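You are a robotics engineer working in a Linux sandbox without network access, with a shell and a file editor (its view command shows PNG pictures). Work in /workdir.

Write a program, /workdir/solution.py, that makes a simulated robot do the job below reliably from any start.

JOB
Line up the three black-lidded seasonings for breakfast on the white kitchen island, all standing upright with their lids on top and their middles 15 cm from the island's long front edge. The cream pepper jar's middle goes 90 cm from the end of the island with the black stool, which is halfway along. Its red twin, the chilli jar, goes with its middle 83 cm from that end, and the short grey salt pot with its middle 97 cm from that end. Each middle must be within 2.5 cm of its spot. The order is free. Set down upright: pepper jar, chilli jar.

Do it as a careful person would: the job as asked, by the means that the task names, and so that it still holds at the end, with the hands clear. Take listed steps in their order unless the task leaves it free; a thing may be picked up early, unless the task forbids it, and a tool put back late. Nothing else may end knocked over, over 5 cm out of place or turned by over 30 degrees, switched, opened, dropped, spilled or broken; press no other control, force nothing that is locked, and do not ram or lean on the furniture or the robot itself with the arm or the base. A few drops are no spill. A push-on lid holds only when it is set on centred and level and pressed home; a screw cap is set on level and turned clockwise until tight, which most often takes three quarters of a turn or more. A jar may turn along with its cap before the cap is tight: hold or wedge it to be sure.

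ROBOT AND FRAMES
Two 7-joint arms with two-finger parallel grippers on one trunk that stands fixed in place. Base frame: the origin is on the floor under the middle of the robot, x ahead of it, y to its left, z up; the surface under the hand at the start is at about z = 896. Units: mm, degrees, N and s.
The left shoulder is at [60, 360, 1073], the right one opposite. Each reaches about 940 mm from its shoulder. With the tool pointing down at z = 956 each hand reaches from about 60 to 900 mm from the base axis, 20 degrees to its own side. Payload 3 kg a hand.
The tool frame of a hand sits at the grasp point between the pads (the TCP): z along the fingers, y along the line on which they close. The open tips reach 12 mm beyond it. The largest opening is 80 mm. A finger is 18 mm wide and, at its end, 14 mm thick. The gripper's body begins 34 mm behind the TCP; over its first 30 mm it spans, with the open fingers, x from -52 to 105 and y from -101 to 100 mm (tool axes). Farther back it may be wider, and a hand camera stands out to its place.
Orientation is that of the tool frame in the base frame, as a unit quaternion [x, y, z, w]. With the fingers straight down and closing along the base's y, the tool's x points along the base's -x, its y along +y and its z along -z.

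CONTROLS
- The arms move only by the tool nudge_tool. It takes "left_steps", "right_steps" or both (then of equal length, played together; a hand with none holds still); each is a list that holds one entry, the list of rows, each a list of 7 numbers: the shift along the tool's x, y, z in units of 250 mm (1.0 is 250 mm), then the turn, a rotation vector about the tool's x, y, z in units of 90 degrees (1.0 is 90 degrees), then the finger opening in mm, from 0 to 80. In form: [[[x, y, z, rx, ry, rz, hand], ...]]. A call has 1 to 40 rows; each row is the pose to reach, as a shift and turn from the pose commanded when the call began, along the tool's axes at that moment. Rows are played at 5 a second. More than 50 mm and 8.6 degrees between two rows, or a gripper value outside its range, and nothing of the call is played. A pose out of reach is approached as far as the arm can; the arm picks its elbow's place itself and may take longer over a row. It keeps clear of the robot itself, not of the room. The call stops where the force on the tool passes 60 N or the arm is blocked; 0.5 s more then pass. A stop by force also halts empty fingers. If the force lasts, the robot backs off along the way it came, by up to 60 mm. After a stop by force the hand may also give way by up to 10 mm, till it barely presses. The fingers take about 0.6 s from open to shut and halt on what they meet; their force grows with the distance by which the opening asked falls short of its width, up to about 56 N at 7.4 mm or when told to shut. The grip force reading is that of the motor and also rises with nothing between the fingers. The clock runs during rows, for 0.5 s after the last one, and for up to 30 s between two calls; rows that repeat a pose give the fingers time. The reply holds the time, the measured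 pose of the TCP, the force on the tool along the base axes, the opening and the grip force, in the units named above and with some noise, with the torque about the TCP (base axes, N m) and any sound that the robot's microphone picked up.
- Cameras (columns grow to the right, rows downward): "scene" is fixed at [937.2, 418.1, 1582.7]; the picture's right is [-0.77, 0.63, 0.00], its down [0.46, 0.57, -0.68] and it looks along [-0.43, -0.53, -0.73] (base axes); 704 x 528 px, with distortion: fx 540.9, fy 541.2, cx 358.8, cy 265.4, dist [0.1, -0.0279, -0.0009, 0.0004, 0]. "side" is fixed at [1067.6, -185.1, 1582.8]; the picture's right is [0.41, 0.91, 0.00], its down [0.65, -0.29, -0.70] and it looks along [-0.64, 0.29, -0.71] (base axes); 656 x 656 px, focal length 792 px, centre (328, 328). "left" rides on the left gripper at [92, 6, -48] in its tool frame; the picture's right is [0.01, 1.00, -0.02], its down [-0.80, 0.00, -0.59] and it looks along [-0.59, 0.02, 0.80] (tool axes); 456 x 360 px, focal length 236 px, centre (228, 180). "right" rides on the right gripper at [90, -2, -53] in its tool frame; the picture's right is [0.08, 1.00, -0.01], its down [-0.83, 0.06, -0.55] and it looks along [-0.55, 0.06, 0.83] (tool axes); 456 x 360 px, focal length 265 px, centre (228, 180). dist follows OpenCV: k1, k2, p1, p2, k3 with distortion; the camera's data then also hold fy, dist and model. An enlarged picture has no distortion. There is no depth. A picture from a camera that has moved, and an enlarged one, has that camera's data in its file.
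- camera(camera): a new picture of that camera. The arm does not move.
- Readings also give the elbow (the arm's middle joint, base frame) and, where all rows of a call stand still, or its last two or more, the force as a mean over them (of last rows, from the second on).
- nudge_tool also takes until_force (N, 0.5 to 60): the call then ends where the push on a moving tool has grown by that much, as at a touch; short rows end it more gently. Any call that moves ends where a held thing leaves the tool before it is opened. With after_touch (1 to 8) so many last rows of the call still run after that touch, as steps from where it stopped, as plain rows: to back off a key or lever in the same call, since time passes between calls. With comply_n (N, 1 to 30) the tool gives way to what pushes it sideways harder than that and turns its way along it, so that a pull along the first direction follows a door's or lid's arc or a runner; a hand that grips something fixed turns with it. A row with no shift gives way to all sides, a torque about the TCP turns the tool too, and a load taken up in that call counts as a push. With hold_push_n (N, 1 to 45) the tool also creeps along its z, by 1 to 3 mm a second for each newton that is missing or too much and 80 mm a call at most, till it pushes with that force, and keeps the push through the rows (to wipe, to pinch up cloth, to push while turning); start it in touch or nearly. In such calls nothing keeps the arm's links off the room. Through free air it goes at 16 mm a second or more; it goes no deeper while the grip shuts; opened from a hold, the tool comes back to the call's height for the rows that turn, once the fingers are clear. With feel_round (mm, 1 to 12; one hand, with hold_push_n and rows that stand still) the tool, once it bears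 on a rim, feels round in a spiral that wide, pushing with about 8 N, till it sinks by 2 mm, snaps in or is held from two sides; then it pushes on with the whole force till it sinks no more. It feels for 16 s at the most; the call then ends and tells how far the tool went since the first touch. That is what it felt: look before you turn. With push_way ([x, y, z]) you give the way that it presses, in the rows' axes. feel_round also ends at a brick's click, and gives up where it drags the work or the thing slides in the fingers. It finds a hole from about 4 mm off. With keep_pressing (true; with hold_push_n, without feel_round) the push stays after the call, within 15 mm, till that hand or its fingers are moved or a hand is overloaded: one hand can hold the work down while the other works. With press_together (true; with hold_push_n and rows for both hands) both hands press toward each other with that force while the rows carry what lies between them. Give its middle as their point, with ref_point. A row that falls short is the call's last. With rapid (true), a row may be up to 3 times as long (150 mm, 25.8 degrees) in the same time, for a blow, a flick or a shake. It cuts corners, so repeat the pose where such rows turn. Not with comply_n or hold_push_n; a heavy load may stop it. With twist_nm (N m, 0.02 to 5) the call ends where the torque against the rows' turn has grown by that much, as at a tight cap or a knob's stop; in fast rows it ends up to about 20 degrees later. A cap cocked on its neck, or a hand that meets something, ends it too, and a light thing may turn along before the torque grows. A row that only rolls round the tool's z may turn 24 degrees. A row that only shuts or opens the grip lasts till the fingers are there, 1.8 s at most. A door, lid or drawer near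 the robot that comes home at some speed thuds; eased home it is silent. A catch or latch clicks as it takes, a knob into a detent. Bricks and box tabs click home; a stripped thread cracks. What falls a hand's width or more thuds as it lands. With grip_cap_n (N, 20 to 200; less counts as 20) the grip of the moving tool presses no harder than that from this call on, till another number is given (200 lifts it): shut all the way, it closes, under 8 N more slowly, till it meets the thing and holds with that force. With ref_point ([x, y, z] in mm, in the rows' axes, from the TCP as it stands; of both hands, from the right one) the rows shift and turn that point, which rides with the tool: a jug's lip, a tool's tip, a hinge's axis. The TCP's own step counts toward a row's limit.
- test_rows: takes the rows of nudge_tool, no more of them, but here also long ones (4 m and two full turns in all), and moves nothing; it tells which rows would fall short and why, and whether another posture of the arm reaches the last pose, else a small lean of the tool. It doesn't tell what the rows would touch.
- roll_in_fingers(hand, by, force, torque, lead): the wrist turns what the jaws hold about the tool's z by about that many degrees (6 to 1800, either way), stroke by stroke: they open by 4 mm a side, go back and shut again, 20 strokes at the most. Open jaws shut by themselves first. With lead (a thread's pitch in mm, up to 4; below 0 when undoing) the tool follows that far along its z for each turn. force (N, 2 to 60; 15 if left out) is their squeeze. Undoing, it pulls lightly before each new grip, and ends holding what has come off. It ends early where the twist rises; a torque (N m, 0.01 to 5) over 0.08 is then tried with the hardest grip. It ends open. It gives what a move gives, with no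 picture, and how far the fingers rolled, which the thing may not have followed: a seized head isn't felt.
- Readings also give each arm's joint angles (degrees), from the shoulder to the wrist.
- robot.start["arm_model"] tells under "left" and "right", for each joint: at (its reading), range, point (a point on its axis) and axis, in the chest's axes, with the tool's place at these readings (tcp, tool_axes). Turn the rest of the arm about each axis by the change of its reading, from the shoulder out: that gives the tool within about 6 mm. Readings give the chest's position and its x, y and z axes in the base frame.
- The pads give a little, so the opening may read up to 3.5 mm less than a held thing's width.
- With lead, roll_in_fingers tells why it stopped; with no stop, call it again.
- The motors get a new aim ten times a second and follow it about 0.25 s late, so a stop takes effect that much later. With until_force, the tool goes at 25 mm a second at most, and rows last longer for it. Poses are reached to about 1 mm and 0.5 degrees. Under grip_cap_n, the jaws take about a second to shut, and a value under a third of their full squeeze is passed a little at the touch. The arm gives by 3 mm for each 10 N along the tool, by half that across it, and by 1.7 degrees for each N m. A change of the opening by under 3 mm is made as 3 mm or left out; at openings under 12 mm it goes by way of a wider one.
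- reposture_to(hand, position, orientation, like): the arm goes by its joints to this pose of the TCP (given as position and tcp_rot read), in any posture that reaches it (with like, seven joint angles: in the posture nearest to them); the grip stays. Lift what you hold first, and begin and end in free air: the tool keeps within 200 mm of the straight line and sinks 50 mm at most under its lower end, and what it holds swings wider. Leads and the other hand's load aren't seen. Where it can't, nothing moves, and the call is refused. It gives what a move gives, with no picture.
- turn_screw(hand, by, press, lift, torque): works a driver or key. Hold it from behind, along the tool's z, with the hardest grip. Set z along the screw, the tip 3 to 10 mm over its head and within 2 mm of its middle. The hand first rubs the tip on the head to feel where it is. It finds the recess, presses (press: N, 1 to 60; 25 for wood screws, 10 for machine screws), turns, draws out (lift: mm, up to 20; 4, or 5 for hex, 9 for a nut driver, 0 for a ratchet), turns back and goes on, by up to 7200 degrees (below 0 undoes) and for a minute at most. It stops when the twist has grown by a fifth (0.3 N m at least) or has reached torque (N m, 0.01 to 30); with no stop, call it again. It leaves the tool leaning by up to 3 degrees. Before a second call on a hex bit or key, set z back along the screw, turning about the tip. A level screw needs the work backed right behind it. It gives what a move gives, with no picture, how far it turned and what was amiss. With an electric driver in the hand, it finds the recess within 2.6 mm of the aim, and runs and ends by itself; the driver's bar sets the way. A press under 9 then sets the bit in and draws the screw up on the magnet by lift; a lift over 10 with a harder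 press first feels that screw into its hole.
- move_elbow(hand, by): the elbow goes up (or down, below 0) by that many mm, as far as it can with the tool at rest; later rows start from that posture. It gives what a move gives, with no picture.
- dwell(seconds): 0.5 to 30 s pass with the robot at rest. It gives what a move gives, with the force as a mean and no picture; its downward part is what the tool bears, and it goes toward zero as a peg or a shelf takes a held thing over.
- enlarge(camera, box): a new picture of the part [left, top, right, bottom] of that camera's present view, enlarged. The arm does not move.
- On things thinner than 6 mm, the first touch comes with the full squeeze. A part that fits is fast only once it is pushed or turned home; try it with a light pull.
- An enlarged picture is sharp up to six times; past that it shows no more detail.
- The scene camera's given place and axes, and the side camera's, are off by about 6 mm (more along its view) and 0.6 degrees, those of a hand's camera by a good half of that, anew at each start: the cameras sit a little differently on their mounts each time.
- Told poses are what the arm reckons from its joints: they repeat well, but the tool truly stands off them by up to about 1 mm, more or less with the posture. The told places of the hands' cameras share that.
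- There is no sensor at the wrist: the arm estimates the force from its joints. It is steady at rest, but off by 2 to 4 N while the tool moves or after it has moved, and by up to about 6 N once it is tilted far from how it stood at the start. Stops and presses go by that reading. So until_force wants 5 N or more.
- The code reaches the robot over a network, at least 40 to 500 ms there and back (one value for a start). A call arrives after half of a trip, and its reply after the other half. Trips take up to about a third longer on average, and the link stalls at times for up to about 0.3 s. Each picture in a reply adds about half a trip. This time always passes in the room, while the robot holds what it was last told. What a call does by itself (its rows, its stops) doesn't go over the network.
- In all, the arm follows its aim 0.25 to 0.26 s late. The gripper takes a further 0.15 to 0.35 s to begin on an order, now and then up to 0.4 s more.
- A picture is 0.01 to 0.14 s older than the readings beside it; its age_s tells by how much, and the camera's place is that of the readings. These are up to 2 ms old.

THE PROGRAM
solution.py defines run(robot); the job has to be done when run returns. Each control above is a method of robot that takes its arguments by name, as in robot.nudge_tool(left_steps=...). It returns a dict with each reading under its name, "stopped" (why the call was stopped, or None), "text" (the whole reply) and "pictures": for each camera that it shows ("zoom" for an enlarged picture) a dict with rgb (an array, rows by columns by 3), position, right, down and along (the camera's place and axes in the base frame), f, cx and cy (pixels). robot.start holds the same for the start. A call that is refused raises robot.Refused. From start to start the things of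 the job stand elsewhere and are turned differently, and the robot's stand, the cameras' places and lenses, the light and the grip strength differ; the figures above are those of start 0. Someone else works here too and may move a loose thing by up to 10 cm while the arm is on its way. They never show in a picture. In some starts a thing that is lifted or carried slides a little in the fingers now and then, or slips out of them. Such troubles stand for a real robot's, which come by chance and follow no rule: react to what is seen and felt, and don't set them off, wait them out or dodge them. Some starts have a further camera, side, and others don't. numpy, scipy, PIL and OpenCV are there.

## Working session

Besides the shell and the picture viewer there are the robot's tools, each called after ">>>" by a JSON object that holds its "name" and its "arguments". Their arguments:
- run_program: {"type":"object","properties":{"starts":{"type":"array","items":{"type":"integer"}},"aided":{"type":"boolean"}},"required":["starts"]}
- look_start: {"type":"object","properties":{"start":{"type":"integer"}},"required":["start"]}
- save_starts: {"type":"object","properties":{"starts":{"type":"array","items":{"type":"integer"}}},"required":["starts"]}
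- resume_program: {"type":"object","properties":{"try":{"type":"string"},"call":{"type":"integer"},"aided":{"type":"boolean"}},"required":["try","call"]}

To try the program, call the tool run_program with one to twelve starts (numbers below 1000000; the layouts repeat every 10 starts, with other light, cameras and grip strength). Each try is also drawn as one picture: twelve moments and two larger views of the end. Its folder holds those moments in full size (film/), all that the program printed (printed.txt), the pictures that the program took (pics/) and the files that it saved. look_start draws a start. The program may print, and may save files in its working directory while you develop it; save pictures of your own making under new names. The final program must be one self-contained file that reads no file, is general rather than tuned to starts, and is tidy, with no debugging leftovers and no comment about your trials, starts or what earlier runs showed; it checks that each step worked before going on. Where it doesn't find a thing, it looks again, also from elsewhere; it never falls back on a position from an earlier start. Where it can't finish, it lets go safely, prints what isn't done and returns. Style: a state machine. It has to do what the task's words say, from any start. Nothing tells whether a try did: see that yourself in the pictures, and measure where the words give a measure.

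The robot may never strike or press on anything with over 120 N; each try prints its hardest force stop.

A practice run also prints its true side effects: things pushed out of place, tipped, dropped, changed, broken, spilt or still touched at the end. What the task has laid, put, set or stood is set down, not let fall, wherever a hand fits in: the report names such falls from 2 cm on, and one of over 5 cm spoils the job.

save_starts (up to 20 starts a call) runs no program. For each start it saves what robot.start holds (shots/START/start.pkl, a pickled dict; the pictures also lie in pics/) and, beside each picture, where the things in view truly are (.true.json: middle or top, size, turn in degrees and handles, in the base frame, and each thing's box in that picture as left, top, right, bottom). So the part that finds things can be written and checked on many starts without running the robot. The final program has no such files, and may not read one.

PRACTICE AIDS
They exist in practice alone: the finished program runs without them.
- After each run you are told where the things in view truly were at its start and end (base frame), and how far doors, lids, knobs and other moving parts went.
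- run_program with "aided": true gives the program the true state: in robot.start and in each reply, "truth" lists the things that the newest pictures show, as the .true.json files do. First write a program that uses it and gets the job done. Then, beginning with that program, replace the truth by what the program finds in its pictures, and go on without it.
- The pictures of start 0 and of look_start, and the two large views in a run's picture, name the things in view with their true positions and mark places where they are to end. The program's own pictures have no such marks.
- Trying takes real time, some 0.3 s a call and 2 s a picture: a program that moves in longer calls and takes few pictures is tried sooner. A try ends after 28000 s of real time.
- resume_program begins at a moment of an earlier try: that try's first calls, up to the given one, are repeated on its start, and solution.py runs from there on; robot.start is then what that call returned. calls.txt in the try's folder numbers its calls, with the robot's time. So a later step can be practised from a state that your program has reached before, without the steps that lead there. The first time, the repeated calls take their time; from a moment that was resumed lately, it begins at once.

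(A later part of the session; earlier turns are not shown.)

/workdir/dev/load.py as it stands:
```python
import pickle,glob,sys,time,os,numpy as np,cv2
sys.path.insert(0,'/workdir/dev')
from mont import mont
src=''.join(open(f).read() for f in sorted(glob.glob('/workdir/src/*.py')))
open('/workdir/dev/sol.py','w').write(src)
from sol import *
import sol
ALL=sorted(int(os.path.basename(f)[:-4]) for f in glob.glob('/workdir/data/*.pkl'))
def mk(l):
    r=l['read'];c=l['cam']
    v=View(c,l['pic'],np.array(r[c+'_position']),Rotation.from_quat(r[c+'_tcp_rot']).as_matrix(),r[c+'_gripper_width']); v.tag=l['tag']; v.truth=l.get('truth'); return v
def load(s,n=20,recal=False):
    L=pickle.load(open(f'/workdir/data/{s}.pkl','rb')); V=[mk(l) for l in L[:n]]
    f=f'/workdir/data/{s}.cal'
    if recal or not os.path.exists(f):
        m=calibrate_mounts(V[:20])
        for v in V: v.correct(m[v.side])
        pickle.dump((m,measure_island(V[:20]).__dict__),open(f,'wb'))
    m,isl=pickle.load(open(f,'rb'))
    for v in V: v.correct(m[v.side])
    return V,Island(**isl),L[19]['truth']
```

View /workdir/runs/007_start20/film.png

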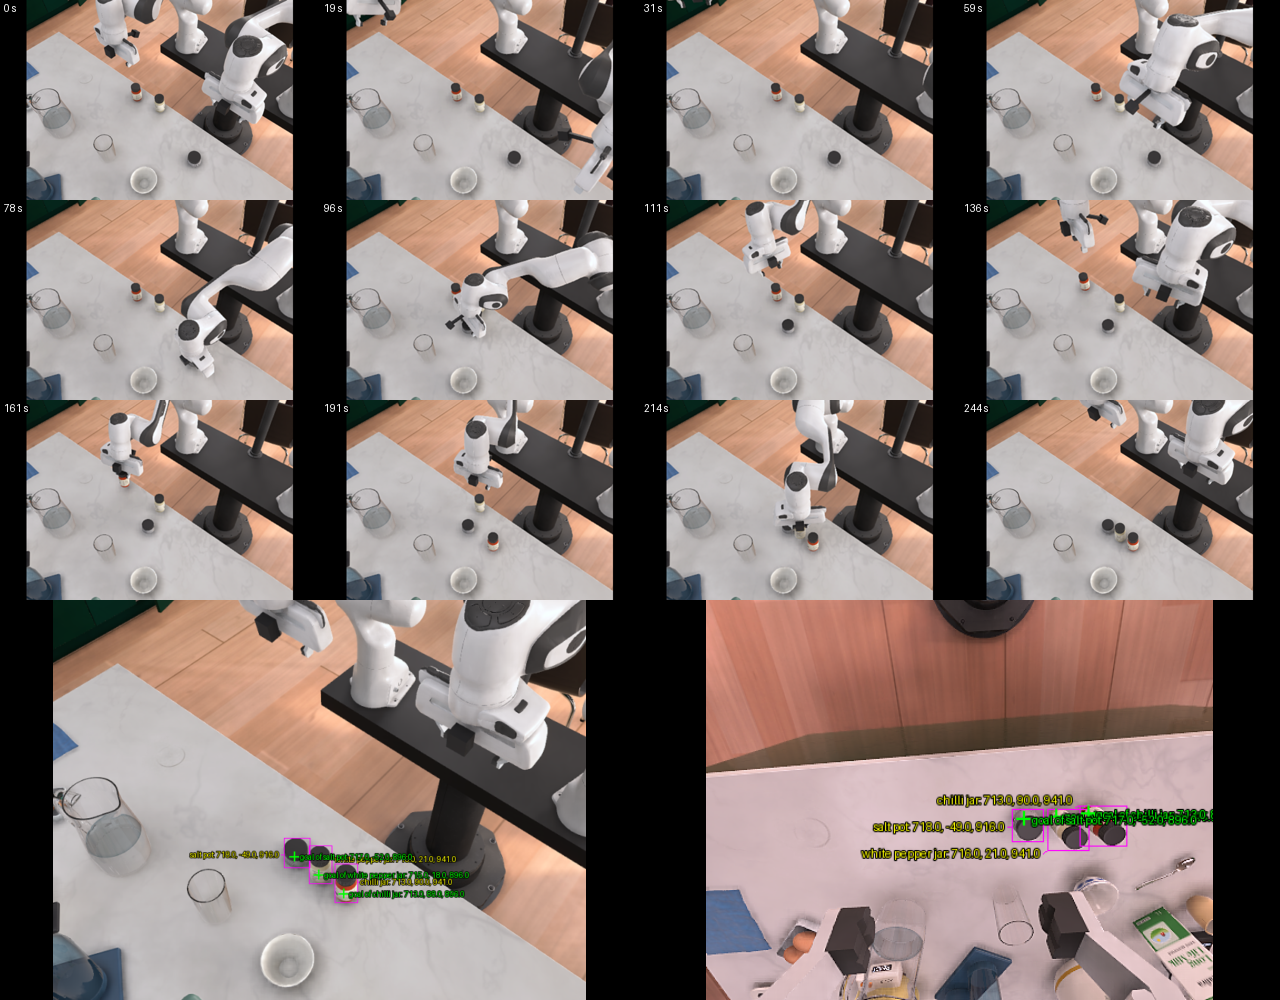

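>>> {"name": "run_program", "arguments": {"starts": [21,22,23,25,26,27,28,29], "aided": true}}

```text
start 21: the program ran to its end; ended at 199 s after 141 calls; force stops 0; side effects: none; picture: runs/008_start21/film.png
truly, at the start (base frame, mm): white pepper jar middle [603.0, -413.0, 939.0], turned 99.0 degrees; island front top [683.0, -22.0, 894.0], turned -180.0 degrees; chilli jar middle [677.0, -197.0, 939.0], turned 11.0 degrees; salt pot middle [603.0, 342.0, 913.0], turned -94.0 degrees; teaspoon middle [874.0, 246.0, 901.0], turned -132.0 degrees; tea cup middle [844.0, 414.0, 929.0], turned -149.0 degrees; lid middle [1051.0, 282.0, 1094.0], turned -144.0 degrees; used capsule bowl middle [873.0, -5.0, 919.0], turned -130.0 degrees; long life milk carton middle [1051.0, 282.0, 995.0], turned -144.0 degrees
truly, at the end (base frame, mm): white pepper jar middle [706.0, -24.0, 939.0], turned -66.0 degrees; island front top [683.0, -22.0, 894.0], turned -180.0 degrees; chilli jar middle [707.0, 46.0, 939.0], turned 26.0 degrees; salt pot middle [708.0, -94.0, 913.0], turned -140.0 degrees
truly, parts that move: boil key slides from 0 (shut) to 2 (open) mm: -0 at the start, -0 to -0 on the way, -0 at the end; pour key slides from 0 (shut) to 2 (open) mm: -0 at the start, -0 to -0 on the way, -0 at the end; sealing collar slides from 0 (shut) to 34 (open) mm: 0 at the start, 0 to 0 on the way, 0 at the end

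start 22: the program ran to its end; ended at 311 s after 171 calls; force stops 0; side effects: none; picture: runs/008_start22/film.png
truly, at the start (base frame, mm): white pepper jar middle [652.0, -132.0, 944.0], turned -150.0 degrees; island front top [654.0, 55.0, 899.0], turned -178.0 degrees; chilli jar middle [763.0, -490.0, 944.0], turned -87.0 degrees; salt pot middle [575.0, 130.0, 919.0], turned -20.0 degrees; rock sugar pouch middle [611.0, 356.0, 994.0], turned -116.0 degrees; mug middle [624.0, -292.0, 945.0], turned -144.0 degrees; teaspoon middle [861.0, 312.0, 906.0], turned -173.0 degrees; water jug middle [919.0, -267.0, 1004.0], turned -88.0 degrees
truly, at the end (base frame, mm): white pepper jar middle [680.0, 53.0, 944.0], turned -135.0 degrees; island front top [654.0, 55.0, 899.0], turned -178.0 degrees; chilli jar middle [679.0, 124.0, 944.0], turned -26.0 degrees; salt pot middle [681.0, -17.0, 919.0], turned -21.0 degrees; rock sugar pouch middle [611.0, 356.0, 994.0], turned -116.0 degrees; mug middle [624.0, -292.0, 945.0], turned -144.0 degrees
truly, parts that move: boil key slides from 0 (shut) to 2 (open) mm: -0 at the start, -0 to -0 on the way, -0 at the end; pour key slides from 0 (shut) to 2 (open) mm: -0 at the start, -0 to -0 on the way, -0 at the end; sealing collar slides from 0 (shut) to 34 (open) mm: 0 at the start, 0 to 0 on the way, 0 at the end; capsule lid turns from 0 (shut) to 105 (open) degrees: -0 at the start, -0 to -0 on the way, -0 at the end; egg steamer start key slides from 0 (shut) to 2 (open) mm: -0 at the start, -0 to -0 on the way, -0 at the end

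start 23: the program ran to its end; ended at 439 s after 245 calls; force stops 0; side effects: white pepper jar tipped; picture: runs/008_start23/film.png
truly, at the start (base frame, mm): white pepper jar middle [759.0, -107.0, 940.0], turned -98.0 degrees; island front top [705.0, 29.0, 893.0], turned -176.0 degrees; chilli jar middle [853.0, -307.0, 940.0], turned 172.0 degrees; salt pot middle [827.0, -10.0, 913.0], turned -152.0 degrees; seaweed box middle [678.0, 285.0, 978.0], turned 61.0 degrees; tea cup middle [873.0, 392.0, 928.0], turned 176.0 degrees; used capsule bowl middle [918.0, 141.0, 919.0], turned 164.0 degrees; teaspoon middle [953.0, 272.0, 901.0], turned -153.0 degrees; long life milk carton middle [1021.0, 388.0, 994.0], turned -124.0 degrees; barley tea box middle [822.0, -439.0, 973.0], turned -108.0 degrees; coffee mug middle [903.0, 533.0, 933.0], turned -96.0 degrees
truly, at the end (base frame, mm): white pepper jar middle [734.0, -206.0, 915.0], turned 94.0 degrees; island front top [705.0, 29.0, 893.0], turned -176.0 degrees; chilli jar middle [853.0, -307.0, 940.0], turned 172.0 degrees; salt pot middle [732.0, -35.0, 913.0], turned -152.0 degrees
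truly, parts that move: pour key slides from 0 (shut) to 2 (open) mm: -0 at the start, -0 to -0 on the way, -0 at the end; boil key slides from 0 (shut) to 2 (open) mm: -0 at the start, -0 to -0 on the way, -0 at the end; capsule lid turns from 0 (shut) to 105 (open) degrees: -0 at the start, -0 to -0 on the way, -0 at the end

start 25: the program ran to its end; ended at 193 s after 137 calls; force stops 0; side effects: none; picture: runs/008_start25/film.png
truly, at the start (base frame, mm): white pepper jar middle [833.0, -262.0, 941.0], turned -149.0 degrees; island front top [709.0, 117.0, 896.0], turned -174.0 degrees; chilli jar middle [677.0, -241.0, 941.0], turned -91.0 degrees; salt pot middle [574.0, 437.0, 916.0], turned -88.0 degrees; dryer sheets box middle [755.0, -464.0, 966.0], turned -170.0 degrees; water jug middle [939.0, -161.0, 1001.0], turned -79.0 degrees
truly, at the end (base frame, mm): white pepper jar middle [734.0, 121.0, 941.0], turned -105.0 degrees; island front top [709.0, 117.0, 896.0], turned -174.0 degrees; chilli jar middle [726.0, 189.0, 941.0], turned -75.0 degrees; salt pot middle [740.0, 50.0, 916.0], turned -118.0 degrees
truly, parts that move: boil key slides from 0 (shut) to 2 (open) mm: -0 at the start, -0 to -0 on the way, -0 at the end; pour key slides from 0 (shut) to 2 (open) mm: -0 at the start, -0 to -0 on the way, -0 at the end; sealing collar slides from 0 (shut) to 34 (open) mm: 0 at the start, 0 to 0 on the way, 0 at the end; egg steamer start key slides from 0 (shut) to 2 (open) mm: -0 at the start, -0 to -0 on the way, -0 at the end

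start 26: the program ran to its end; ended at 406 s after 262 calls; force stops 0; side effects: none; picture: runs/008_start26/film.png
truly, at the start (base frame, mm): white pepper jar middle [761.0, -169.0, 940.0], turned 168.0 degrees; island front top [684.0, 8.0, 894.0], turned -180.0 degrees; chilli jar middle [624.0, -150.0, 940.0], turned 115.0 degrees; salt pot middle [773.0, 207.0, 914.0], turned -1.0 degrees; teaspoon middle [895.0, 203.0, 901.0], turned -141.0 degrees; water jug middle [915.0, -356.0, 999.0], turned -63.0 degrees; tea cup middle [921.0, 429.0, 929.0], turned 159.0 degrees; used capsule bowl middle [886.0, 69.0, 920.0], turned 145.0 degrees; long life milk carton middle [1003.0, 321.0, 996.0], turned -63.0 degrees; drinking glass middle [910.0, -101.0, 949.0], turned -180.0 degrees; coffee mug middle [885.0, 541.0, 934.0], turned -100.0 degrees
truly, at the end (base frame, mm): white pepper jar middle [709.0, 10.0, 940.0], turned -132.0 degrees; island front top [684.0, 8.0, 894.0], turned -180.0 degrees; chilli jar middle [708.0, 80.0, 940.0], turned 130.0 degrees; salt pot middle [708.0, -61.0, 914.0], turned 14.0 degrees
truly, parts that move: boil key slides from 0 (shut) to 2 (open) mm: -0 at the start, -0 to -0 on the way, -0 at the end; pour key slides from 0 (shut) to 2 (open) mm: -0 at the start, -0 to -0 on the way, -0 at the end; gas valve key slides from 0 (shut) to 2 (open) mm: -0 at the start, -0 to -0 on the way, -0 at the end; sealing collar slides from 0 (shut) to 34 (open) mm: 0 at the start, 0 to 0 on the way, 0 at the end; capsule lid turns from 0 (shut) to 105 (open) degrees: -0 at the start, -0 to -0 on the way, -0 at the end

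start 27: the program ran to its end; ended at 192 s after 141 calls; force stops 0; side effects: none; picture: runs/008_start27/film.png
truly, at the start (base frame, mm): white pepper jar middle [586.0, -259.0, 954.0], turned -61.0 degrees; island front top [687.0, -112.0, 908.0], turned 173.0 degrees; chilli jar middle [657.0, -437.0, 954.0], turned -81.0 degrees; salt pot middle [820.0, 237.0, 928.0], turned -125.0 degrees; water jug middle [885.0, -417.0, 1013.0], turned -89.0 degrees; drinking glass middle [897.0, -248.0, 963.0], turned 173.0 degrees
truly, at the end (base frame, mm): white pepper jar middle [711.0, -114.0, 954.0], turned -1.0 degrees; island front top [687.0, -112.0, 908.0], turned 173.0 degrees; chilli jar middle [720.0, -45.0, 954.0], turned -51.0 degrees; salt pot middle [703.0, -185.0, 928.0], turned -124.0 degrees; seafood noodle cup middle [697.0, 436.0, 960.0], turned -3.0 degrees
truly, parts that move: sealing collar slides from 0 (shut) to 34 (open) mm: 0 at the start, 0 to 0 on the way, 0 at the end; pour key slides from 0 (shut) to 2 (open) mm: -0 at the start, -0 to -0 on the way, -0 at the end; boil key slides from 0 (shut) to 2 (open) mm: -0 at the start, -0 to -0 on the way, -0 at the end; foam key slides from 0 (shut) to 2 (open) mm: -0 at the start, -0 to -0 on the way, -0 at the end

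start 28: the program ran to its end; ended at 495 s after 279 calls; force stops 0; side effects: none; picture: runs/008_start28/film.png
truly, at the start (base frame, mm): white pepper jar middle [748.0, -387.0, 950.0], turned -164.0 degrees; island front top [725.0, 34.0, 906.0], turned -177.0 degrees; chilli jar middle [838.0, -328.0, 950.0], turned 170.0 degrees; salt pot middle [785.0, 332.0, 926.0], turned -94.0 degrees; pale ale can middle [787.0, 520.0, 981.0], turned 36.0 degrees; teaspoon middle [920.0, 345.0, 912.0], turned 137.0 degrees; used capsule bowl middle [972.0, 140.0, 931.0], turned 163.0 degrees; tea cup middle [958.0, 438.0, 941.0], turned -177.0 degrees; lid middle [1052.0, 373.0, 1107.0], turned -87.0 degrees; green tea pouch middle [890.0, -471.0, 981.0], turned -121.0 degrees
truly, at the end (base frame, mm): white pepper jar middle [748.0, -387.0, 950.0], turned -164.0 degrees; island front top [725.0, 34.0, 906.0], turned -177.0 degrees; chilli jar middle [838.0, -328.0, 950.0], turned 170.0 degrees; salt pot middle [752.0, -37.0, 926.0], turned -155.0 degrees
truly, parts that move: boil key slides from 0 (shut) to 2 (open) mm: -0 at the start, -0 to -0 on the way, -0 at the end; pour key slides from 0 (shut) to 2 (open) mm: -0 at the start, -0 to -0 on the way, -0 at the end; egg steamer start key slides from 0 (shut) to 2 (open) mm: -0 at the start, -0 to -0 on the way, -0 at the end; sealing collar slides from 0 (shut) to 34 (open) mm: 0 at the start, 0 to 0 on the way, 0 at the end

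start 29: the program ran to its end; ended at 219 s after 139 calls; force stops 0; side effects: none; picture: runs/008_start29/film.png
truly, at the start (base frame, mm): white pepper jar middle [637.0, -113.0, 949.0], turned 57.0 degrees; island front top [646.0, -5.0, 903.0], turned 180.0 degrees; chilli jar middle [758.0, -281.0, 949.0], turned -52.0 degrees; salt pot middle [561.0, 409.0, 923.0], turned 111.0 degrees; water jug middle [895.0, -391.0, 1008.0], turned -34.0 degrees; tea cup middle [796.0, 371.0, 938.0], turned 144.0 degrees; drinking glass middle [871.0, -116.0, 958.0], turned 180.0 degrees
truly, at the end (base frame, mm): white pepper jar middle [670.0, 0.0, 949.0], turned 56.0 degrees; island front top [646.0, -5.0, 903.0], turned 180.0 degrees; chilli jar middle [671.0, 70.0, 949.0], turned 23.0 degrees; salt pot middle [668.0, -72.0, 923.0], turned 125.0 degrees
truly, parts that move: boil key slides from 0 (shut) to 2 (open) mm: -0 at the start, -0 to -0 on the way, -0 at the end; capsule lid turns from 0 (shut) to 105 (open) degrees: -0 at the start, -0 to -0 on the way, -0 at the end; pour key slides from 0 (shut) to 2 (open) mm: -0 at the start, -0 to -0 on the way, -0 at the end
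```

```bash
cd /workdir && cat > dev/o.sh <<'E'
#!/bin/bash
# short log
for d in "$@"; do echo "== $d"; grep -v -E '^STATE (APPROACH|CHOOSE|SET_DOWN|RELEASE|GRASP|CARRY)|confirm share (1.00|0.[89]).* black (1.00|0.[89])|travel .* ([3-9][0-9]|[0-9]{3})$|touch True -?[01]\.' /workdir/runs/$d/out.txt | cut -c1-170 | uniq; done
E
chmod +x dev/o.sh; dev/o.sh 008_start23 008_start28 | head -120
```

```text
== 008_start23
STATE SURVEY 0.0
   way pepper jar right 25.0 2 [ 61.  61. 138.]
   plan pepper jar right [ 758. -106.  972.   19.   10.    0.] [ 655. -211.  972.   19.   10.    0.] 38.1
   call 55 ['stopped in row 7 (right hand): the held thing left the tool; the commanded pose is now the measured one']
   TRUTH moved white pepper jar [758.0, -106.0, 964.0] [753.0, -170.0, 916.0] 90 held call 55
CARRY was interrupted: stopped in row 7 (right hand): the held thing left the tool; the commanded pose is now the measured one
STATE RECOVER 83.2
   TRUTH moved white pepper jar [753.0, -170.0, 916.0] [766.0, -171.0, 916.0] 90 held call 56
STATE LOOK 87.2
   way salt pot left 25.0 2 [40. 40. 58.]
   plan salt pot left [827.  -9. 919. -26.  20.   0.] [733. -35. 919. -41.  20.   0.] 32.0
   confirm share 0.00 black 0.42 [0. 0. 0.]
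The salt pot or something near it is not as last seen.
STATE RECOVER 131.4
STATE LOOK 135.0
   way pepper jar right 25.0 5 [43. 26. 77.]
   plan pepper jar right [ 763. -203.  914.   86.    0.    0.] [ 701. -208.  914.    4.    0.    0.] 35.2
   confirm share 0.71 black 1.00 [3.7 0.4 0. ]
   TRUTH moved white pepper jar [766.0, -171.0, 915.0] [765.0, -171.0, 941.0] 90 held call 107
   TRUTH moved white pepper jar [765.0, -171.0, 941.0] [762.0, -170.0, 941.0] 90 held call 110
   TRUTH moved white pepper jar [762.0, -170.0, 941.0] [759.0, -172.0, 941.0] 90 held call 113
   TRUTH moved white pepper jar [759.0, -172.0, 941.0] [741.0, -198.0, 940.0] 90 held call 116
   TRUTH moved white pepper jar [741.0, -198.0, 940.0] [733.0, -205.0, 941.0] 90 held call 119
   TRUTH moved white pepper jar [733.0, -205.0, 941.0] [733.0, -206.0, 915.0] 90 held call 122
   way salt pot right 25.0 2 [31. 31. 74.]
   plan salt pot right [827.  -9. 919. -11.  20.   0.] [733. -35. 919. -11.  20.   0.] 31.2
   way pepper jar right 25.0 5 [86. 20. 20.]
   plan pepper jar right [ 701. -208.  914.  184.  -40.    0.] [729.  34. 972.  34.  50.   0.] 25.2
   test right hand would fall short: row 6, 7 (row 6: joint 7 at its end (1 is at the shoulder); short by 30.0 mm and 78.0 degrees; another posture of the arm reaches the
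   way pepper jar right 25.0 5 [86. 21. 21.]
   plan pepper jar right [ 701. -208.  914.    4.   20.    0.] [729.  34. 972. 169. -70.   0.] 25.0
The pepper jar or something near it is not as last seen.
STATE RECOVER 255.1
STATE LOOK 258.9
   way pepper jar left 25.0 5 [86. 19. 19.]
   plan pepper jar left [ 701. -207.  914. -177.  -40.    0.] [729.  34. 972. -26.  50.   0.] 22.6
   confirm share 0.00 black 0.67 [0. 0. 0.]
The pepper jar or something near it is not as last seen.
STATE RECOVER 298.5
STATE LOOK 302.1
   way pepper jar right 25.0 5 [86. 19. 19.]
   plan pepper jar right [ 701. -206.  914.    3.   20.    0.] [729.  34. 972. 169. -70.   0.] -0.0
The pepper jar or something near it is not as last seen.
STATE RECOVER 346.1
STATE LOOK 349.7
   way pepper jar right 25.0 5 [86. 20. 20.]
   plan pepper jar right [ 701. -207.  914.    3.   20.    0.] [729.  34. 972. 169. -70.   0.] -0.1
   test right hand would fall short: row 5, 6, 7 (row 5: joint 1 at its end (1 is at the shoulder); short by 18.0 mm and 5.0 degrees; another posture of the arm reaches t
   way pepper jar right 25.0 5 [86. 20. 20.]
   plan pepper jar right [ 701. -207.  914.    3.   20.    0.] [729.  34. 972. 169. -70.   0.] -0.1
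   test right hand would fall short: row 5, 6, 7 (row 5: joint 1 at its end (1 is at the shoulder); short by 18.0 mm and 5.0 degrees; another posture of the arm reaches t
   way pepper jar right 25.0 5 [86. 20. 20.]
   plan pepper jar right [ 701. -207.  914.    3.   20.    0.] [729.  34. 972. 169. -70.   0.] -0.1
   test right hand would fall short: row 5, 6, 7 (row 5: joint 1 at its end (1 is at the shoulder); short by 18.0 mm and 5.0 degrees; another posture of the arm reaches t
   way pepper jar right 25.0 5 [86. 20. 20.]
   plan pepper jar right [ 701. -207.  914.    3.   20.    0.] [729.  34. 972. 169. -70.   0.] -0.1
   test right hand would fall short: row 5, 6, 7 (row 5: joint 1 at its end (1 is at the shoulder); short by 18.0 mm and 5.0 degrees; another posture of the arm reaches t
   way pepper jar right 25.0 5 [86. 20. 20.]
   plan pepper jar right [ 701. -207.  914.    3.   20.    0.] [729.  34. 972. 169. -70.   0.] -0.1
   test right hand would fall short: row 5, 6, 7 (row 5: joint 1 at its end (1 is at the shoulder); short by 18.0 mm and 5.0 degrees; another posture of the arm reaches t
   way pepper jar right 25.0 5 [86. 20. 20.]
   plan pepper jar right [ 701. -207.  914.    3.   20.    0.] [729.  34. 972. 169. -70.   0.] -0.1
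   test right hand would fall short: row 5, 6, 7 (row 5: joint 1 at its end (1 is at the shoulder); short by 18.0 mm and 5.0 degrees; another posture of the arm reaches t
   way pepper jar right 25.0 5 [86. 20. 20.]
   plan pepper jar right [ 701. -207.  914.    3.   20.    0.] [729.  34. 972. 169. -70.   0.] -0.1
   test right hand would fall short: row 5, 6, 7 (row 5: joint 1 at its end (1 is at the shoulder); short by 18.0 mm and 5.0 degrees; another posture of the arm reaches t
   way pepper jar right 25.0 5 [86. 20. 20.]
   plan pepper jar right [ 701. -207.  914.    3.   20.    0.] [729.  34. 972. 169. -70.   0.] -0.1
   test right hand would fall short: row 5, 6, 7 (row 5: joint 1 at its end (1 is at the shoulder); short by 18.0 mm and 5.0 degrees; another posture of the arm reaches t
   way pepper jar right 25.0 5 [86. 20. 20.]
   plan pepper jar right [ 701. -207.  914.    3.   20.    0.] [729.  34. 972. 169. -70.   0.] -0.1
   test right hand would fall short: row 5, 6, 7 (row 5: joint 1 at its end (1 is at the shoulder); short by 18.0 mm and 5.0 degrees; another posture of the arm reaches t
   way pepper jar right 25.0 5 [86. 20. 20.]
   plan pepper jar right [ 701. -207.  914.    3.   20.    0.] [729.  34. 972. 169. -70.   0.] -0.1
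   test right hand would fall short: row 5, 6, 7 (row 5: joint 1 at its end (1 is at the shoulder); short by 18.0 mm and 5.0 degrees; another posture of the arm reaches t
STATE GIVE_UP 434.8
Unchecked: the salt pot stands 2 mm from its spot.
NOT DONE: the chilli jar stands 430 mm from its spot.
NOT DONE: the pepper jar lies 239 mm from its spot.
real 757 cpu 111 spots [[733.4, -35.4, 891.6], [723.7, 104.2, 891.6], [728.5, 34.4, 891.6]]
== 008_start28
STATE SURVEY 0.0
   way salt pot left 25.0 2 [ 42.  42. 109.]
   plan salt pot left [785. 332. 929.   3.  10.   0.] [753. -36. 929. -27.  10.   0.] 35.4
   confirm share 0.00 black 1.00 [0. 0. 0.]
The salt pot or something near it is not as last seen.
STATE RECOVER 70.0
STATE LOOK 73.9
   way salt pot left 25.0 2 [ 57.  57. 115.]
   plan salt pot left [785. 332. 929.  33.  20.   0.] [753. -36. 929. -27.  20.   0.] 35.2
   confirm share 0.00 black 1.00 [0. 0. 0.]
The salt pot or something near it is not as last seen.
STATE RECOVER 109.7
STATE LOOK 113.5
   way salt pot left 25.0 2 [ 36.  36. 109.]
   plan salt pot left [785. 332. 929. -27.  10.   0.] [753. -36. 929. -27.  10.   0.] 34.6
   confirm share 0.00 black 1.00 [0. 0. 0.]
The salt pot or something near it is not as last seen.
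STATE RECOVER 146.8
STATE LOOK 150.7
   way salt pot left 25.0 2 [ 55.  55. 115.]
   plan salt pot left [785. 332. 929.  63.  20.   0.] [753. -36. 929. -27.  20.   0.] 34.0
   confirm share 0.00 black 1.00 [0. 0. 0.]
The salt pot or something near it is not as last seen.
STATE RECOVER 186.8
STATE LOOK 190.6
   way salt pot left 25.0 2 [47. 46. 61.]
   plan salt pot left [ 785.  332.  929. -102.  -20.    0.] [ 753.  -36.  929. -162.  -20.    0.] 29.8
   confirm share 0.00 black 0.67 [0. 0. 0.]
The salt pot or something near it is not as last seen.
STATE RECOVER 225.5
STATE LOOK 229.3
   way salt pot left 25.0 2 [54. 54. 76.]
   plan salt pot left [ 785.  332.  929. -132.  -30.    0.] [ 753.  -36.  929. -162.  -30.    0.] 29.5
   confirm share 0.00 black 0.67 [0. 0. 0.]
The salt pot or something near it is not as last seen.
STATE RECOVER 266.2
STATE LOOK 270.0
   way salt pot left 25.0 2 [54. 54. 76.]
```

View /workdir/runs/008_start23/film.png

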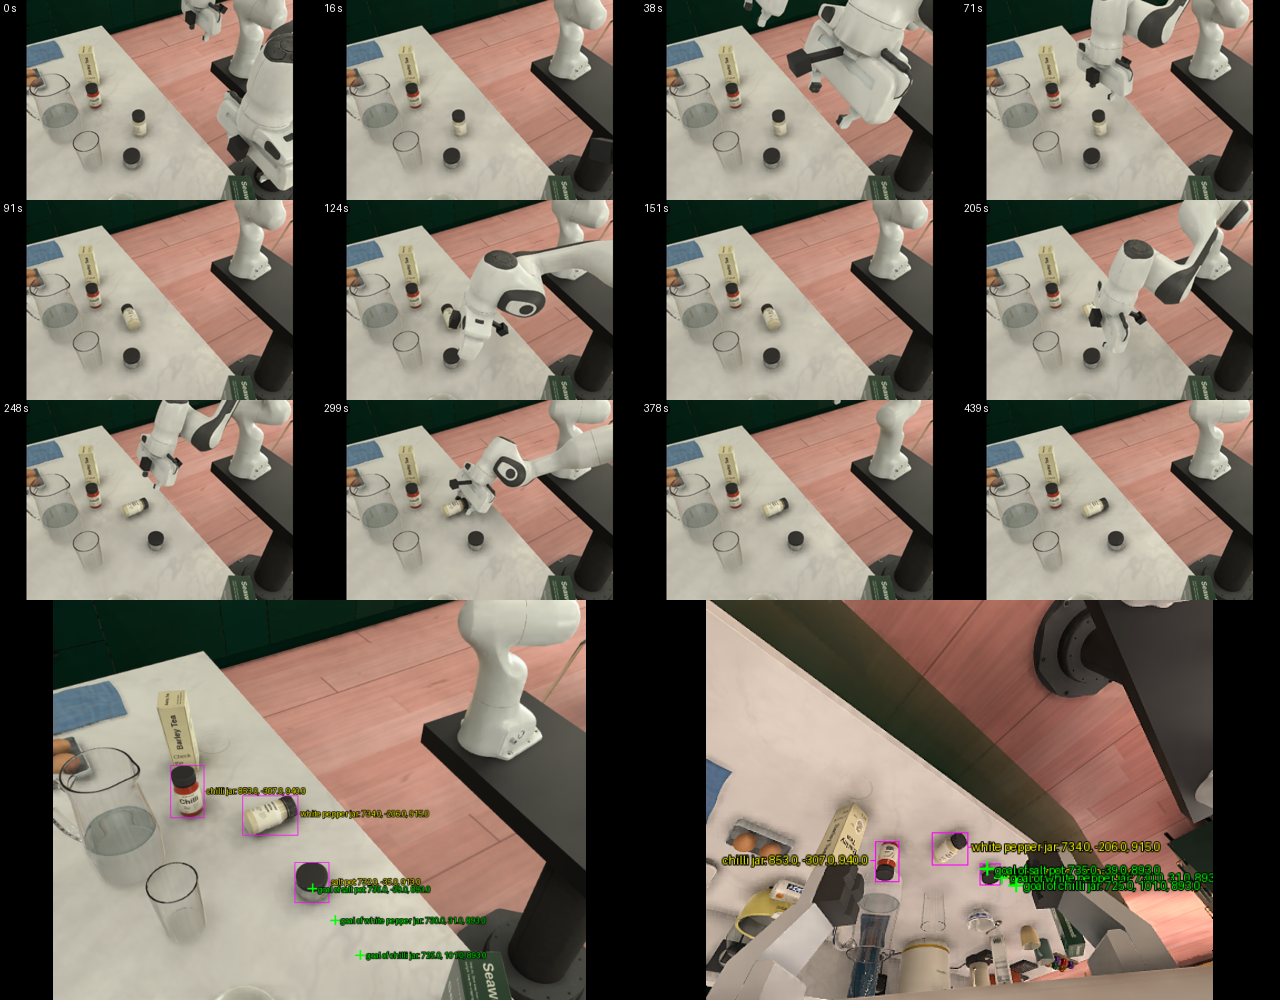

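```bash
cd /workdir && dev/o.sh 008_start21 008_start22 008_start25 008_start26 008_start27 008_start29 | grep -v -E '^Done|^STATE SURVEY 0.0' | cut -c1-130 | head -120
```

```text
== 008_start21
   way chilli jar right 25.0 2 [110.  85.  89.]
   plan chilli jar right [ 676. -196.  972.   16.   10.    0.] [706.  47. 972.  31.  10.   0.] 38.1
   way salt pot left 25.0 5 [161.  22.  43.]
   plan salt pot left [602. 341. 921.   1.  10.   0.] [707. -93. 921. -44.  10.   0.] 34.9
   touch True 12.8
   way pepper jar right 25.0 5 [ 6.  0. 19.]
   way pepper jar right 25.0 5 [ 6.  6. 19.]
   plan pepper jar right [ 603. -413.  972.   91.  -20.    0.] [707. -23. 972. -74. -20.   0.] 1.8
   travel right 5 17
STATE LOOK 181.1
real 344 cpu 23 spots [[707.4, -93.4, 895.2], [706.2, 46.6, 895.2], [706.8, -23.4, 895.2]]
== 008_start22
   way salt pot right 25.0 2 [73. 39. 39.]
   plan salt pot right [575. 130. 921.  32.   0.   0.] [682. -17. 921.  32.   0.   0.] 36.2
   TRUTH moved salt pot [575.0, 130.0, 919.0] [602.0, 74.0, 919.0] 0  call 47
   confirm share 0.00 black 0.00 [0. 0. 0.]
The salt pot or something near it is not as last seen.
STATE RECOVER 83.0
STATE LOOK 87.7
   way salt pot right 25.0 2 [87. 38. 39.]
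   plan salt pot right [602.  74. 921.  32.   0.   0.] [682. -17. 921.  32.   0.   0.] 36.3
   way chilli jar right 25.0 5 [ 72. -10.  89.]
   way chilli jar right 25.0 5 [ 59. -24.  88.]
   way chilli jar right 25.0 5 [ 76. -45.  81.]
   way pepper jar left 25.0 5 [48. 21. 21.]
   plan pepper jar left [ 652. -132.  971. -103.   10.    0.] [679.  53. 971. -88.  10.   0.] 34.1
   confirm share 0.74 black 1.00 [0.8 0.5 0. ]
   way chilli jar right 25.0 5 [ 72. -20.  22.]
   way chilli jar right 25.0 5 [59.  0. 24.]
   way chilli jar right 45.0 5 [72.  5. 22.]
   way chilli jar right 45.0 5 [59.  0. 24.]
   way chilli jar right 125.0 5 [72. 13. 22.]
   way chilli jar right 125.0 5 [59.  8. 24.]
   way chilli jar right 240.0 2 [72. -1. 22.]
   way chilli jar right 240.0 2 [59. 24. 24.]
   plan chilli jar right [ 763. -490.  971.  -13.   20.    0.] [677. 123. 971.  47.  20.   0.] 14.6
STATE LOOK 283.5
real 483 cpu 29 spots [[681.6, -17.1, 898.4], [677.2, 122.9, 898.4], [679.4, 52.9, 898.4]]
== 008_start25
   way salt pot left 25.0 2 [156.  94. 100.]
   plan salt pot left [574. 437. 921.   6.   0.   0.] [741.  51. 921. -24.   0.   0.] 38.1
   way chilli jar left 25.0 5 [108.  27.  90.]
   plan chilli jar left [ 677. -240.  971.  -39.   30.    0.] [727. 190. 971. -24.  30.   0.] 33.8
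   way pepper jar right 25.0 5 [42. 20. 20.]
   plan pepper jar right [ 833. -261.  971.   36.   20.    0.] [734. 120. 971.  81.  20.   0.] 30.0
STATE LOOK 173.6
real 344 cpu 14 spots [[740.8, 50.8, 896.6], [726.6, 190.1, 896.6], [733.7, 120.5, 896.6]]
== 008_start26
   way chilli jar left 25.0 2 [85. 81. 88.]
   plan chilli jar left [ 623. -150.  972.  -45.   10.    0.] [708.  78. 972. -30.  10.   0.] 38.0
   way salt pot left 25.0 5 [32. 16. 43.]
   plan salt pot left [773. 207. 920. -60.  10.   0.] [709. -62. 920. -45.  10.   0.] 33.0
   confirm share 0.00 black 1.00 [0. 0. 0.]
The salt pot or something near it is not as last seen.
STATE RECOVER 102.6
STATE LOOK 106.5
   way salt pot left 25.0 5 [25. 13. 43.]
   way salt pot left 25.0 5 [19. 15. 38.]
   plan salt pot left [772. 207. 920. -30.   0.   0.] [709. -62. 920. -45.   0.   0.] 22.3
   confirm share 0.00 black 1.00 [0. 0. 0.]
The salt pot or something near it is not as last seen.
STATE RECOVER 141.6
STATE LOOK 145.5
   way salt pot left 25.0 5 [25. 13. 43.]
   way salt pot left 25.0 5 [19. 13. 38.]
   way salt pot left 25.0 5 [22. 13. 31.]
   way salt pot left 45.0 5 [25. 20. 43.]
   plan salt pot left [772. 207. 920.  15.  10.   0.] [709. -62. 920. -45.  10.   0.] 25.4
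   confirm share 0.00 black 0.99 [0. 0. 0.]
The salt pot or something near it is not as last seen.
STATE RECOVER 182.5
STATE LOOK 186.4
   way salt pot left 25.0 5 [17. 15. 38.]
   plan salt pot left [ 772.  207.  920. -135.    0.    0.] [709. -62. 920. -45.   0.   0.] 17.8
   confirm share 0.00 black 1.00 [0. 0. 0.]
The salt pot or something near it is not as last seen.
STATE RECOVER 223.6
STATE LOOK 227.4
   way salt pot left 25.0 5 [22. 15. 36.]
   plan salt pot left [ 772.  207.  920. -150.  -20.    0.] [709. -62. 920.  60. -20.   0.] 17.1
   test left hand would fall short: row 6, 7, 8, 9 (row 6: joint 2, 7 at its end (1 is at the shoulder); short by 18.0 mm and 39.0
   way salt pot left 25.0 5 [15. 15. 31.]
   plan salt pot left [772. 207. 920. -15.  20.   0.] [709. -62. 920. -45.  20.   0.] 16.0
   confirm share 0.00 black 0.80 [-6.2  1.5  0. ]
The salt pot or something near it is not as last seen.
STATE RECOVER 277.5
STATE LOOK 281.4
   way salt pot left 25.0 5 [32. 22. 43.]
   plan salt pot left [772. 207. 920. -60.  10.   0.] [709. -62. 920. -45.  10.   0.] 8.0
   way pepper jar right 25.0 5 [55. 20. 20.]
   plan pepper jar right [ 760. -169.  972.   15.   10.    0.] [708.   8. 972.  75.  10.   0.] 33.6
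STATE LOOK 386.7
real 604 cpu 34 spots [[708.5, -61.8, 894.6], [708.0, 78.2, 894.6], [708.3, 8.2, 894.6]]
== 008_start27
   way salt pot left 25.0 5 [32. 27. 38.]
   plan salt pot left [821. 238. 934.  -7.  20.   0.] [ 703. -184.  934.   -7.   20.    0.] 29.4
   TRUTH moved coffee capsule [1059.0, 566.0, 926.0] [1110.0, 559.0, 926.0] 0  call 47
   way chilli jar right 25.0 5 [88. 22. 90.]
   plan chilli jar right [ 657. -437.  988.   -7.    0.    0.] [720. -45. 988.  23.   0.   0.] 38.2
   way pepper jar right 25.0 5 [89. 19. 19.]
   plan pepper jar right [ 585. -260.  988.    8.   10.    0.] [ 711. -114.  988.   68.   10.    0.] 34.2
STATE LOOK 174.2
real 333 cpu 15 spots [[702.9, -183.8, 909.4], [719.8, -44.8, 909.4], [711.3, -114.3, 909.4]]
== 008_start29
   way salt pot left 25.0 2 [79.  5.  5.]
   plan salt pot left [561. 410. 930.  60. -50.   0.] [669. -71. 930.  75. -50.   0.] 15.7
   confirm share 1.00 black 0.75 [-0.1 -0.2  0. ]
   way chilli jar right 25.0 5 [43. 23. 89.]
   plan chilli jar right [ 758. -282.  978.  -45.   10.    0.] [670.  69. 978.  30.  10.   0.] 35.2
   confirm share 0.72 black 0.97 [-1.   1.5  0. ]
   way pepper jar right 25.0 5 [ 7.  7. 20.]
   plan pepper jar right [ 637. -115.  980.   60.   10.    0.] [669.  -1. 980.  60.  10.   0.] 32.5
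   confirm share 0.79 black 1.00 [-1.1  1.8  0. ]
STATE LOOK 197.4
real 356 cpu 15 spots [[669.3, -70.9, 899.6], [669.5, 69.1, 899.6], [669.4, -0.9, 899.6]]
```

```bash
cd /workdir && for s in 21 22 23 25 26 27 28 29; do cp runs/008_start$s/log.pkl data/$s.pkl; done; for s in 20 24; do cp runs/007_start$s/log.pkl data/$s.pkl; done; mkdir -p data/old; for s in 0 1 2 3 4 5 6 7 8 9 12 13 15 18; do mv data/$s.* data/old/; done; cd dev; sed -i 's/n=20/n=24/; s/V\[:20\]/V[:24]/g; s/L\[19\]/L[23]/' load.py; cat mont.py; cat > t6.py <<'E'
from load import *
ims=[]
for s,idx in ((28,(24,25,26)),(23,(37,38,39,40))):
    V,I,T=load(s,60)
    for i in idx:
        v=V[i]; im=v.rgb.copy(); cs,_=cv2.findContours((~v.visible).astype(np.uint8),cv2.RETR_LIST,cv2.CHAIN_APPROX_NONE); cv2.drawContours(im,cs,-1,(0,255,0),1); cv2.putText(im,f'{s} {v.tag}',(5,20),0,0.6,(255,0,0),2); ims.append(im)
while len(ims)%4: ims.append(0*ims[0])
cv2.imwrite('/workdir/view/a.png',np.vstack([np.hstack([cv2.resize(i,(342,270)) for i in ims[k:k+4]]) for k in range(0,len(ims),4)])[...,::-1])
E
python3 t6.py
```

```text
import pickle,cv2,numpy as np
def mont(ims,cols,w=None):
    if w: ims=[cv2.resize(i,(w,int(i.shape[0]*w/i.shape[1])),interpolation=cv2.INTER_AREA) for i in ims]
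    H=max(i.shape[0] for i in ims);W=max(i.shape[1] for i in ims)
    R=(len(ims)+cols-1)//cols
    o=np.zeros((R*H,cols*W,3),np.uint8)
    for k,i in enumerate(ims): o[k//cols*H:k//cols*H+i.shape[0],k%cols*W:k%cols*W+i.shape[1]]=i
    return o
if __name__=='__main__':
  for cam in ['scene','side','left','right']:
    ims=[]
    for s in range(12):
        d=pickle.load(open(f'shots/{s}/start.pkl','rb'))
        if cam in d['pictures']:
            i=d['pictures'][cam]['rgb'][...,::-1].copy(); cv2.putText(i,str(s),(10,30),0,1,(0,0,255),2); ims.append(i)
    cv2.imwrite(f'view/m_{cam}.png',mont(ims,4,480))
```

View /workdir/view/a.png

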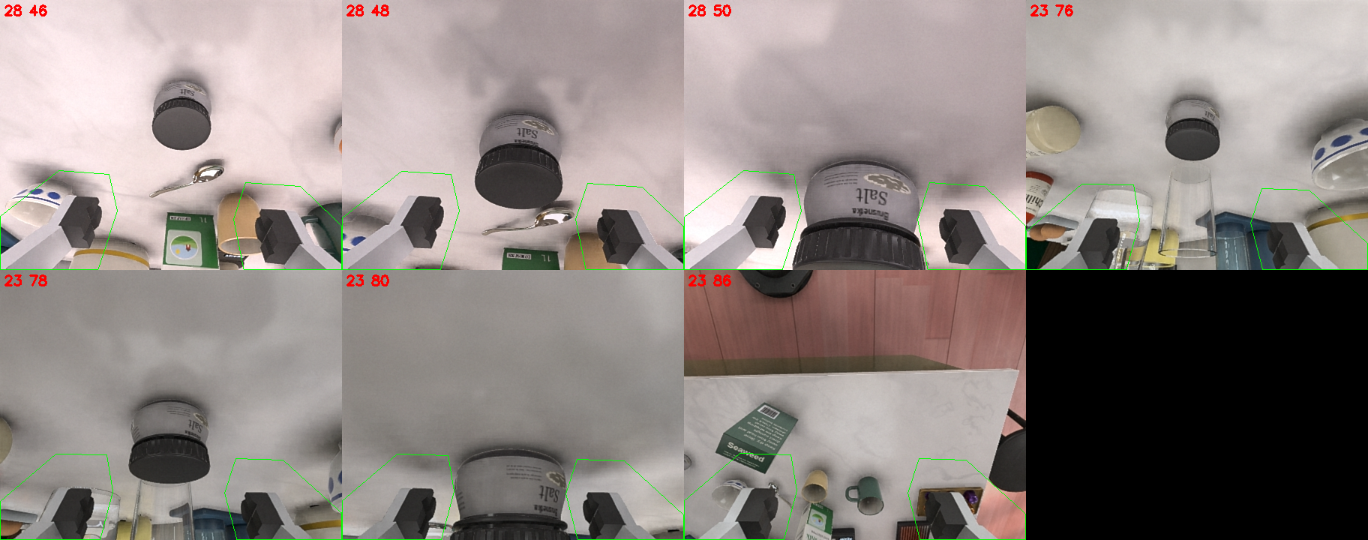

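```bash
cd /workdir/dev && cat t2.py t3.py && python3 t2.py 20 21 22 29
```

```text
from load import *
def draw(H,T,k=2):
    im=cv2.applyColorMap(np.uint8(np.clip(H/300*255,0,255)),cv2.COLORMAP_TURBO); im[H==0]=255
    im=cv2.resize(im,None,fx=k,fy=k,interpolation=cv2.INTER_NEAREST)
    for n,t in T.items():
        if 'centre' in t and 'yaw' in t and 'size' in t:
            p=cv2.boxPoints((t['centre'][:2],t['size'][:2],t['yaw'])); p=((p-GRID_ORIGIN)/CELL+.5)*k
            cv2.polylines(im,[np.int32(p[:,::-1])],True,(0,0,0),1)
    return im
if __name__=='__main__':
  ims=[]
  for s in map(int,sys.argv[1:]):
    V,I,T=load(s); t0=time.time(); H=map_heights(V,I); print(s,time.time()-t0)
    ims.append(draw(H,T,3)[50:,60:-60])
  cv2.imwrite('../view/a.png',mont(ims,2))
from load import *
from scipy.spatial import cKDTree
from multiprocessing import Pool
def score(H,I,T,s):
    P=filled_columns(H,I); tree=cKDTree(P); miss={}; foot=np.zeros(H.shape,np.uint8)
    for n,t in T.items():
        if not('centre' in t and 'yaw' in t and 'foot_top_z' in t): continue
        c=np.array(t['centre']); top=t['foot_top_z'][1]
        p=cv2.boxPoints((t['centre'][:2],t['size'][:2],t['yaw'])); cv2.fillConvexPoly(foot,np.int32(np.rint((p-GRID_ORIGIN)/CELL))[:,::-1].copy(),1)
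        h=heading(t['yaw'])
        if n in('drinking glass','used capsule bowl','tea cup') or 'noodle' in n: pts=ring(np.r_[c[:2],top],UP,t['size'][1]/2,24)
        elif 'mug' in n: pts=ring(np.r_[c[:2],top]-h*(t['size'][0]-t['size'][1])/2,UP,t['size'][1]/2,24)
        elif 'jug' in n: pts=ring(np.r_[c[:2],top]-h*18,UP,50,24)
        elif 'box' in n or 'book' in n: pts=np.c_[p,[top]*4]
        elif 'pouch' in n: pts=np.r_[c[:2],top]+np.linspace(-.5,.5,5)[:,None]*h*t['size'][0]
        else: continue
        pts=pts[I.depth(pts)<380]
        if len(pts): miss[n.split()[-1]]=max(miss.get(n.split()[-1],0),tree.query(pts)[0].max())
    if s%10==8: cv2.circle(foot,(int((520+1020)/6),int((785-360)/6)),8,1,-1)
    G=grid_at(I.z); zone=(I.depth(G)<330)&(abs(G@I.leftward-(I.ends['left']-900))<540)
    ph=(ndimage.distance_transform_edt(1-foot)*CELL>16)&(H>30)&zone
    return miss,ph.sum()
def job(a):
    s,par=a
    for k,v in par.items(): setattr(sol,k,v)
    V,I,T=load(s); return score(map_heights(V,I),I,T,s)
if __name__=='__main__':
  cv2.setNumThreads(1)
  for par in eval(sys.argv[1]):
    with Pool(2) as p: R=p.map(job,[(s,par) for s in ALL])
    names=sorted({n for m,_ in R for n in m})
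    print(par,'phantom',[int(r[1]) for r in R]); print('    ',{n:sorted([round(m[n]) for m,_ in R if n in m])[-3:] for n in names})
20 2.5949018001556396
21 2.5676076412200928
22 2.6995909214019775
29 2.7682225704193115
```

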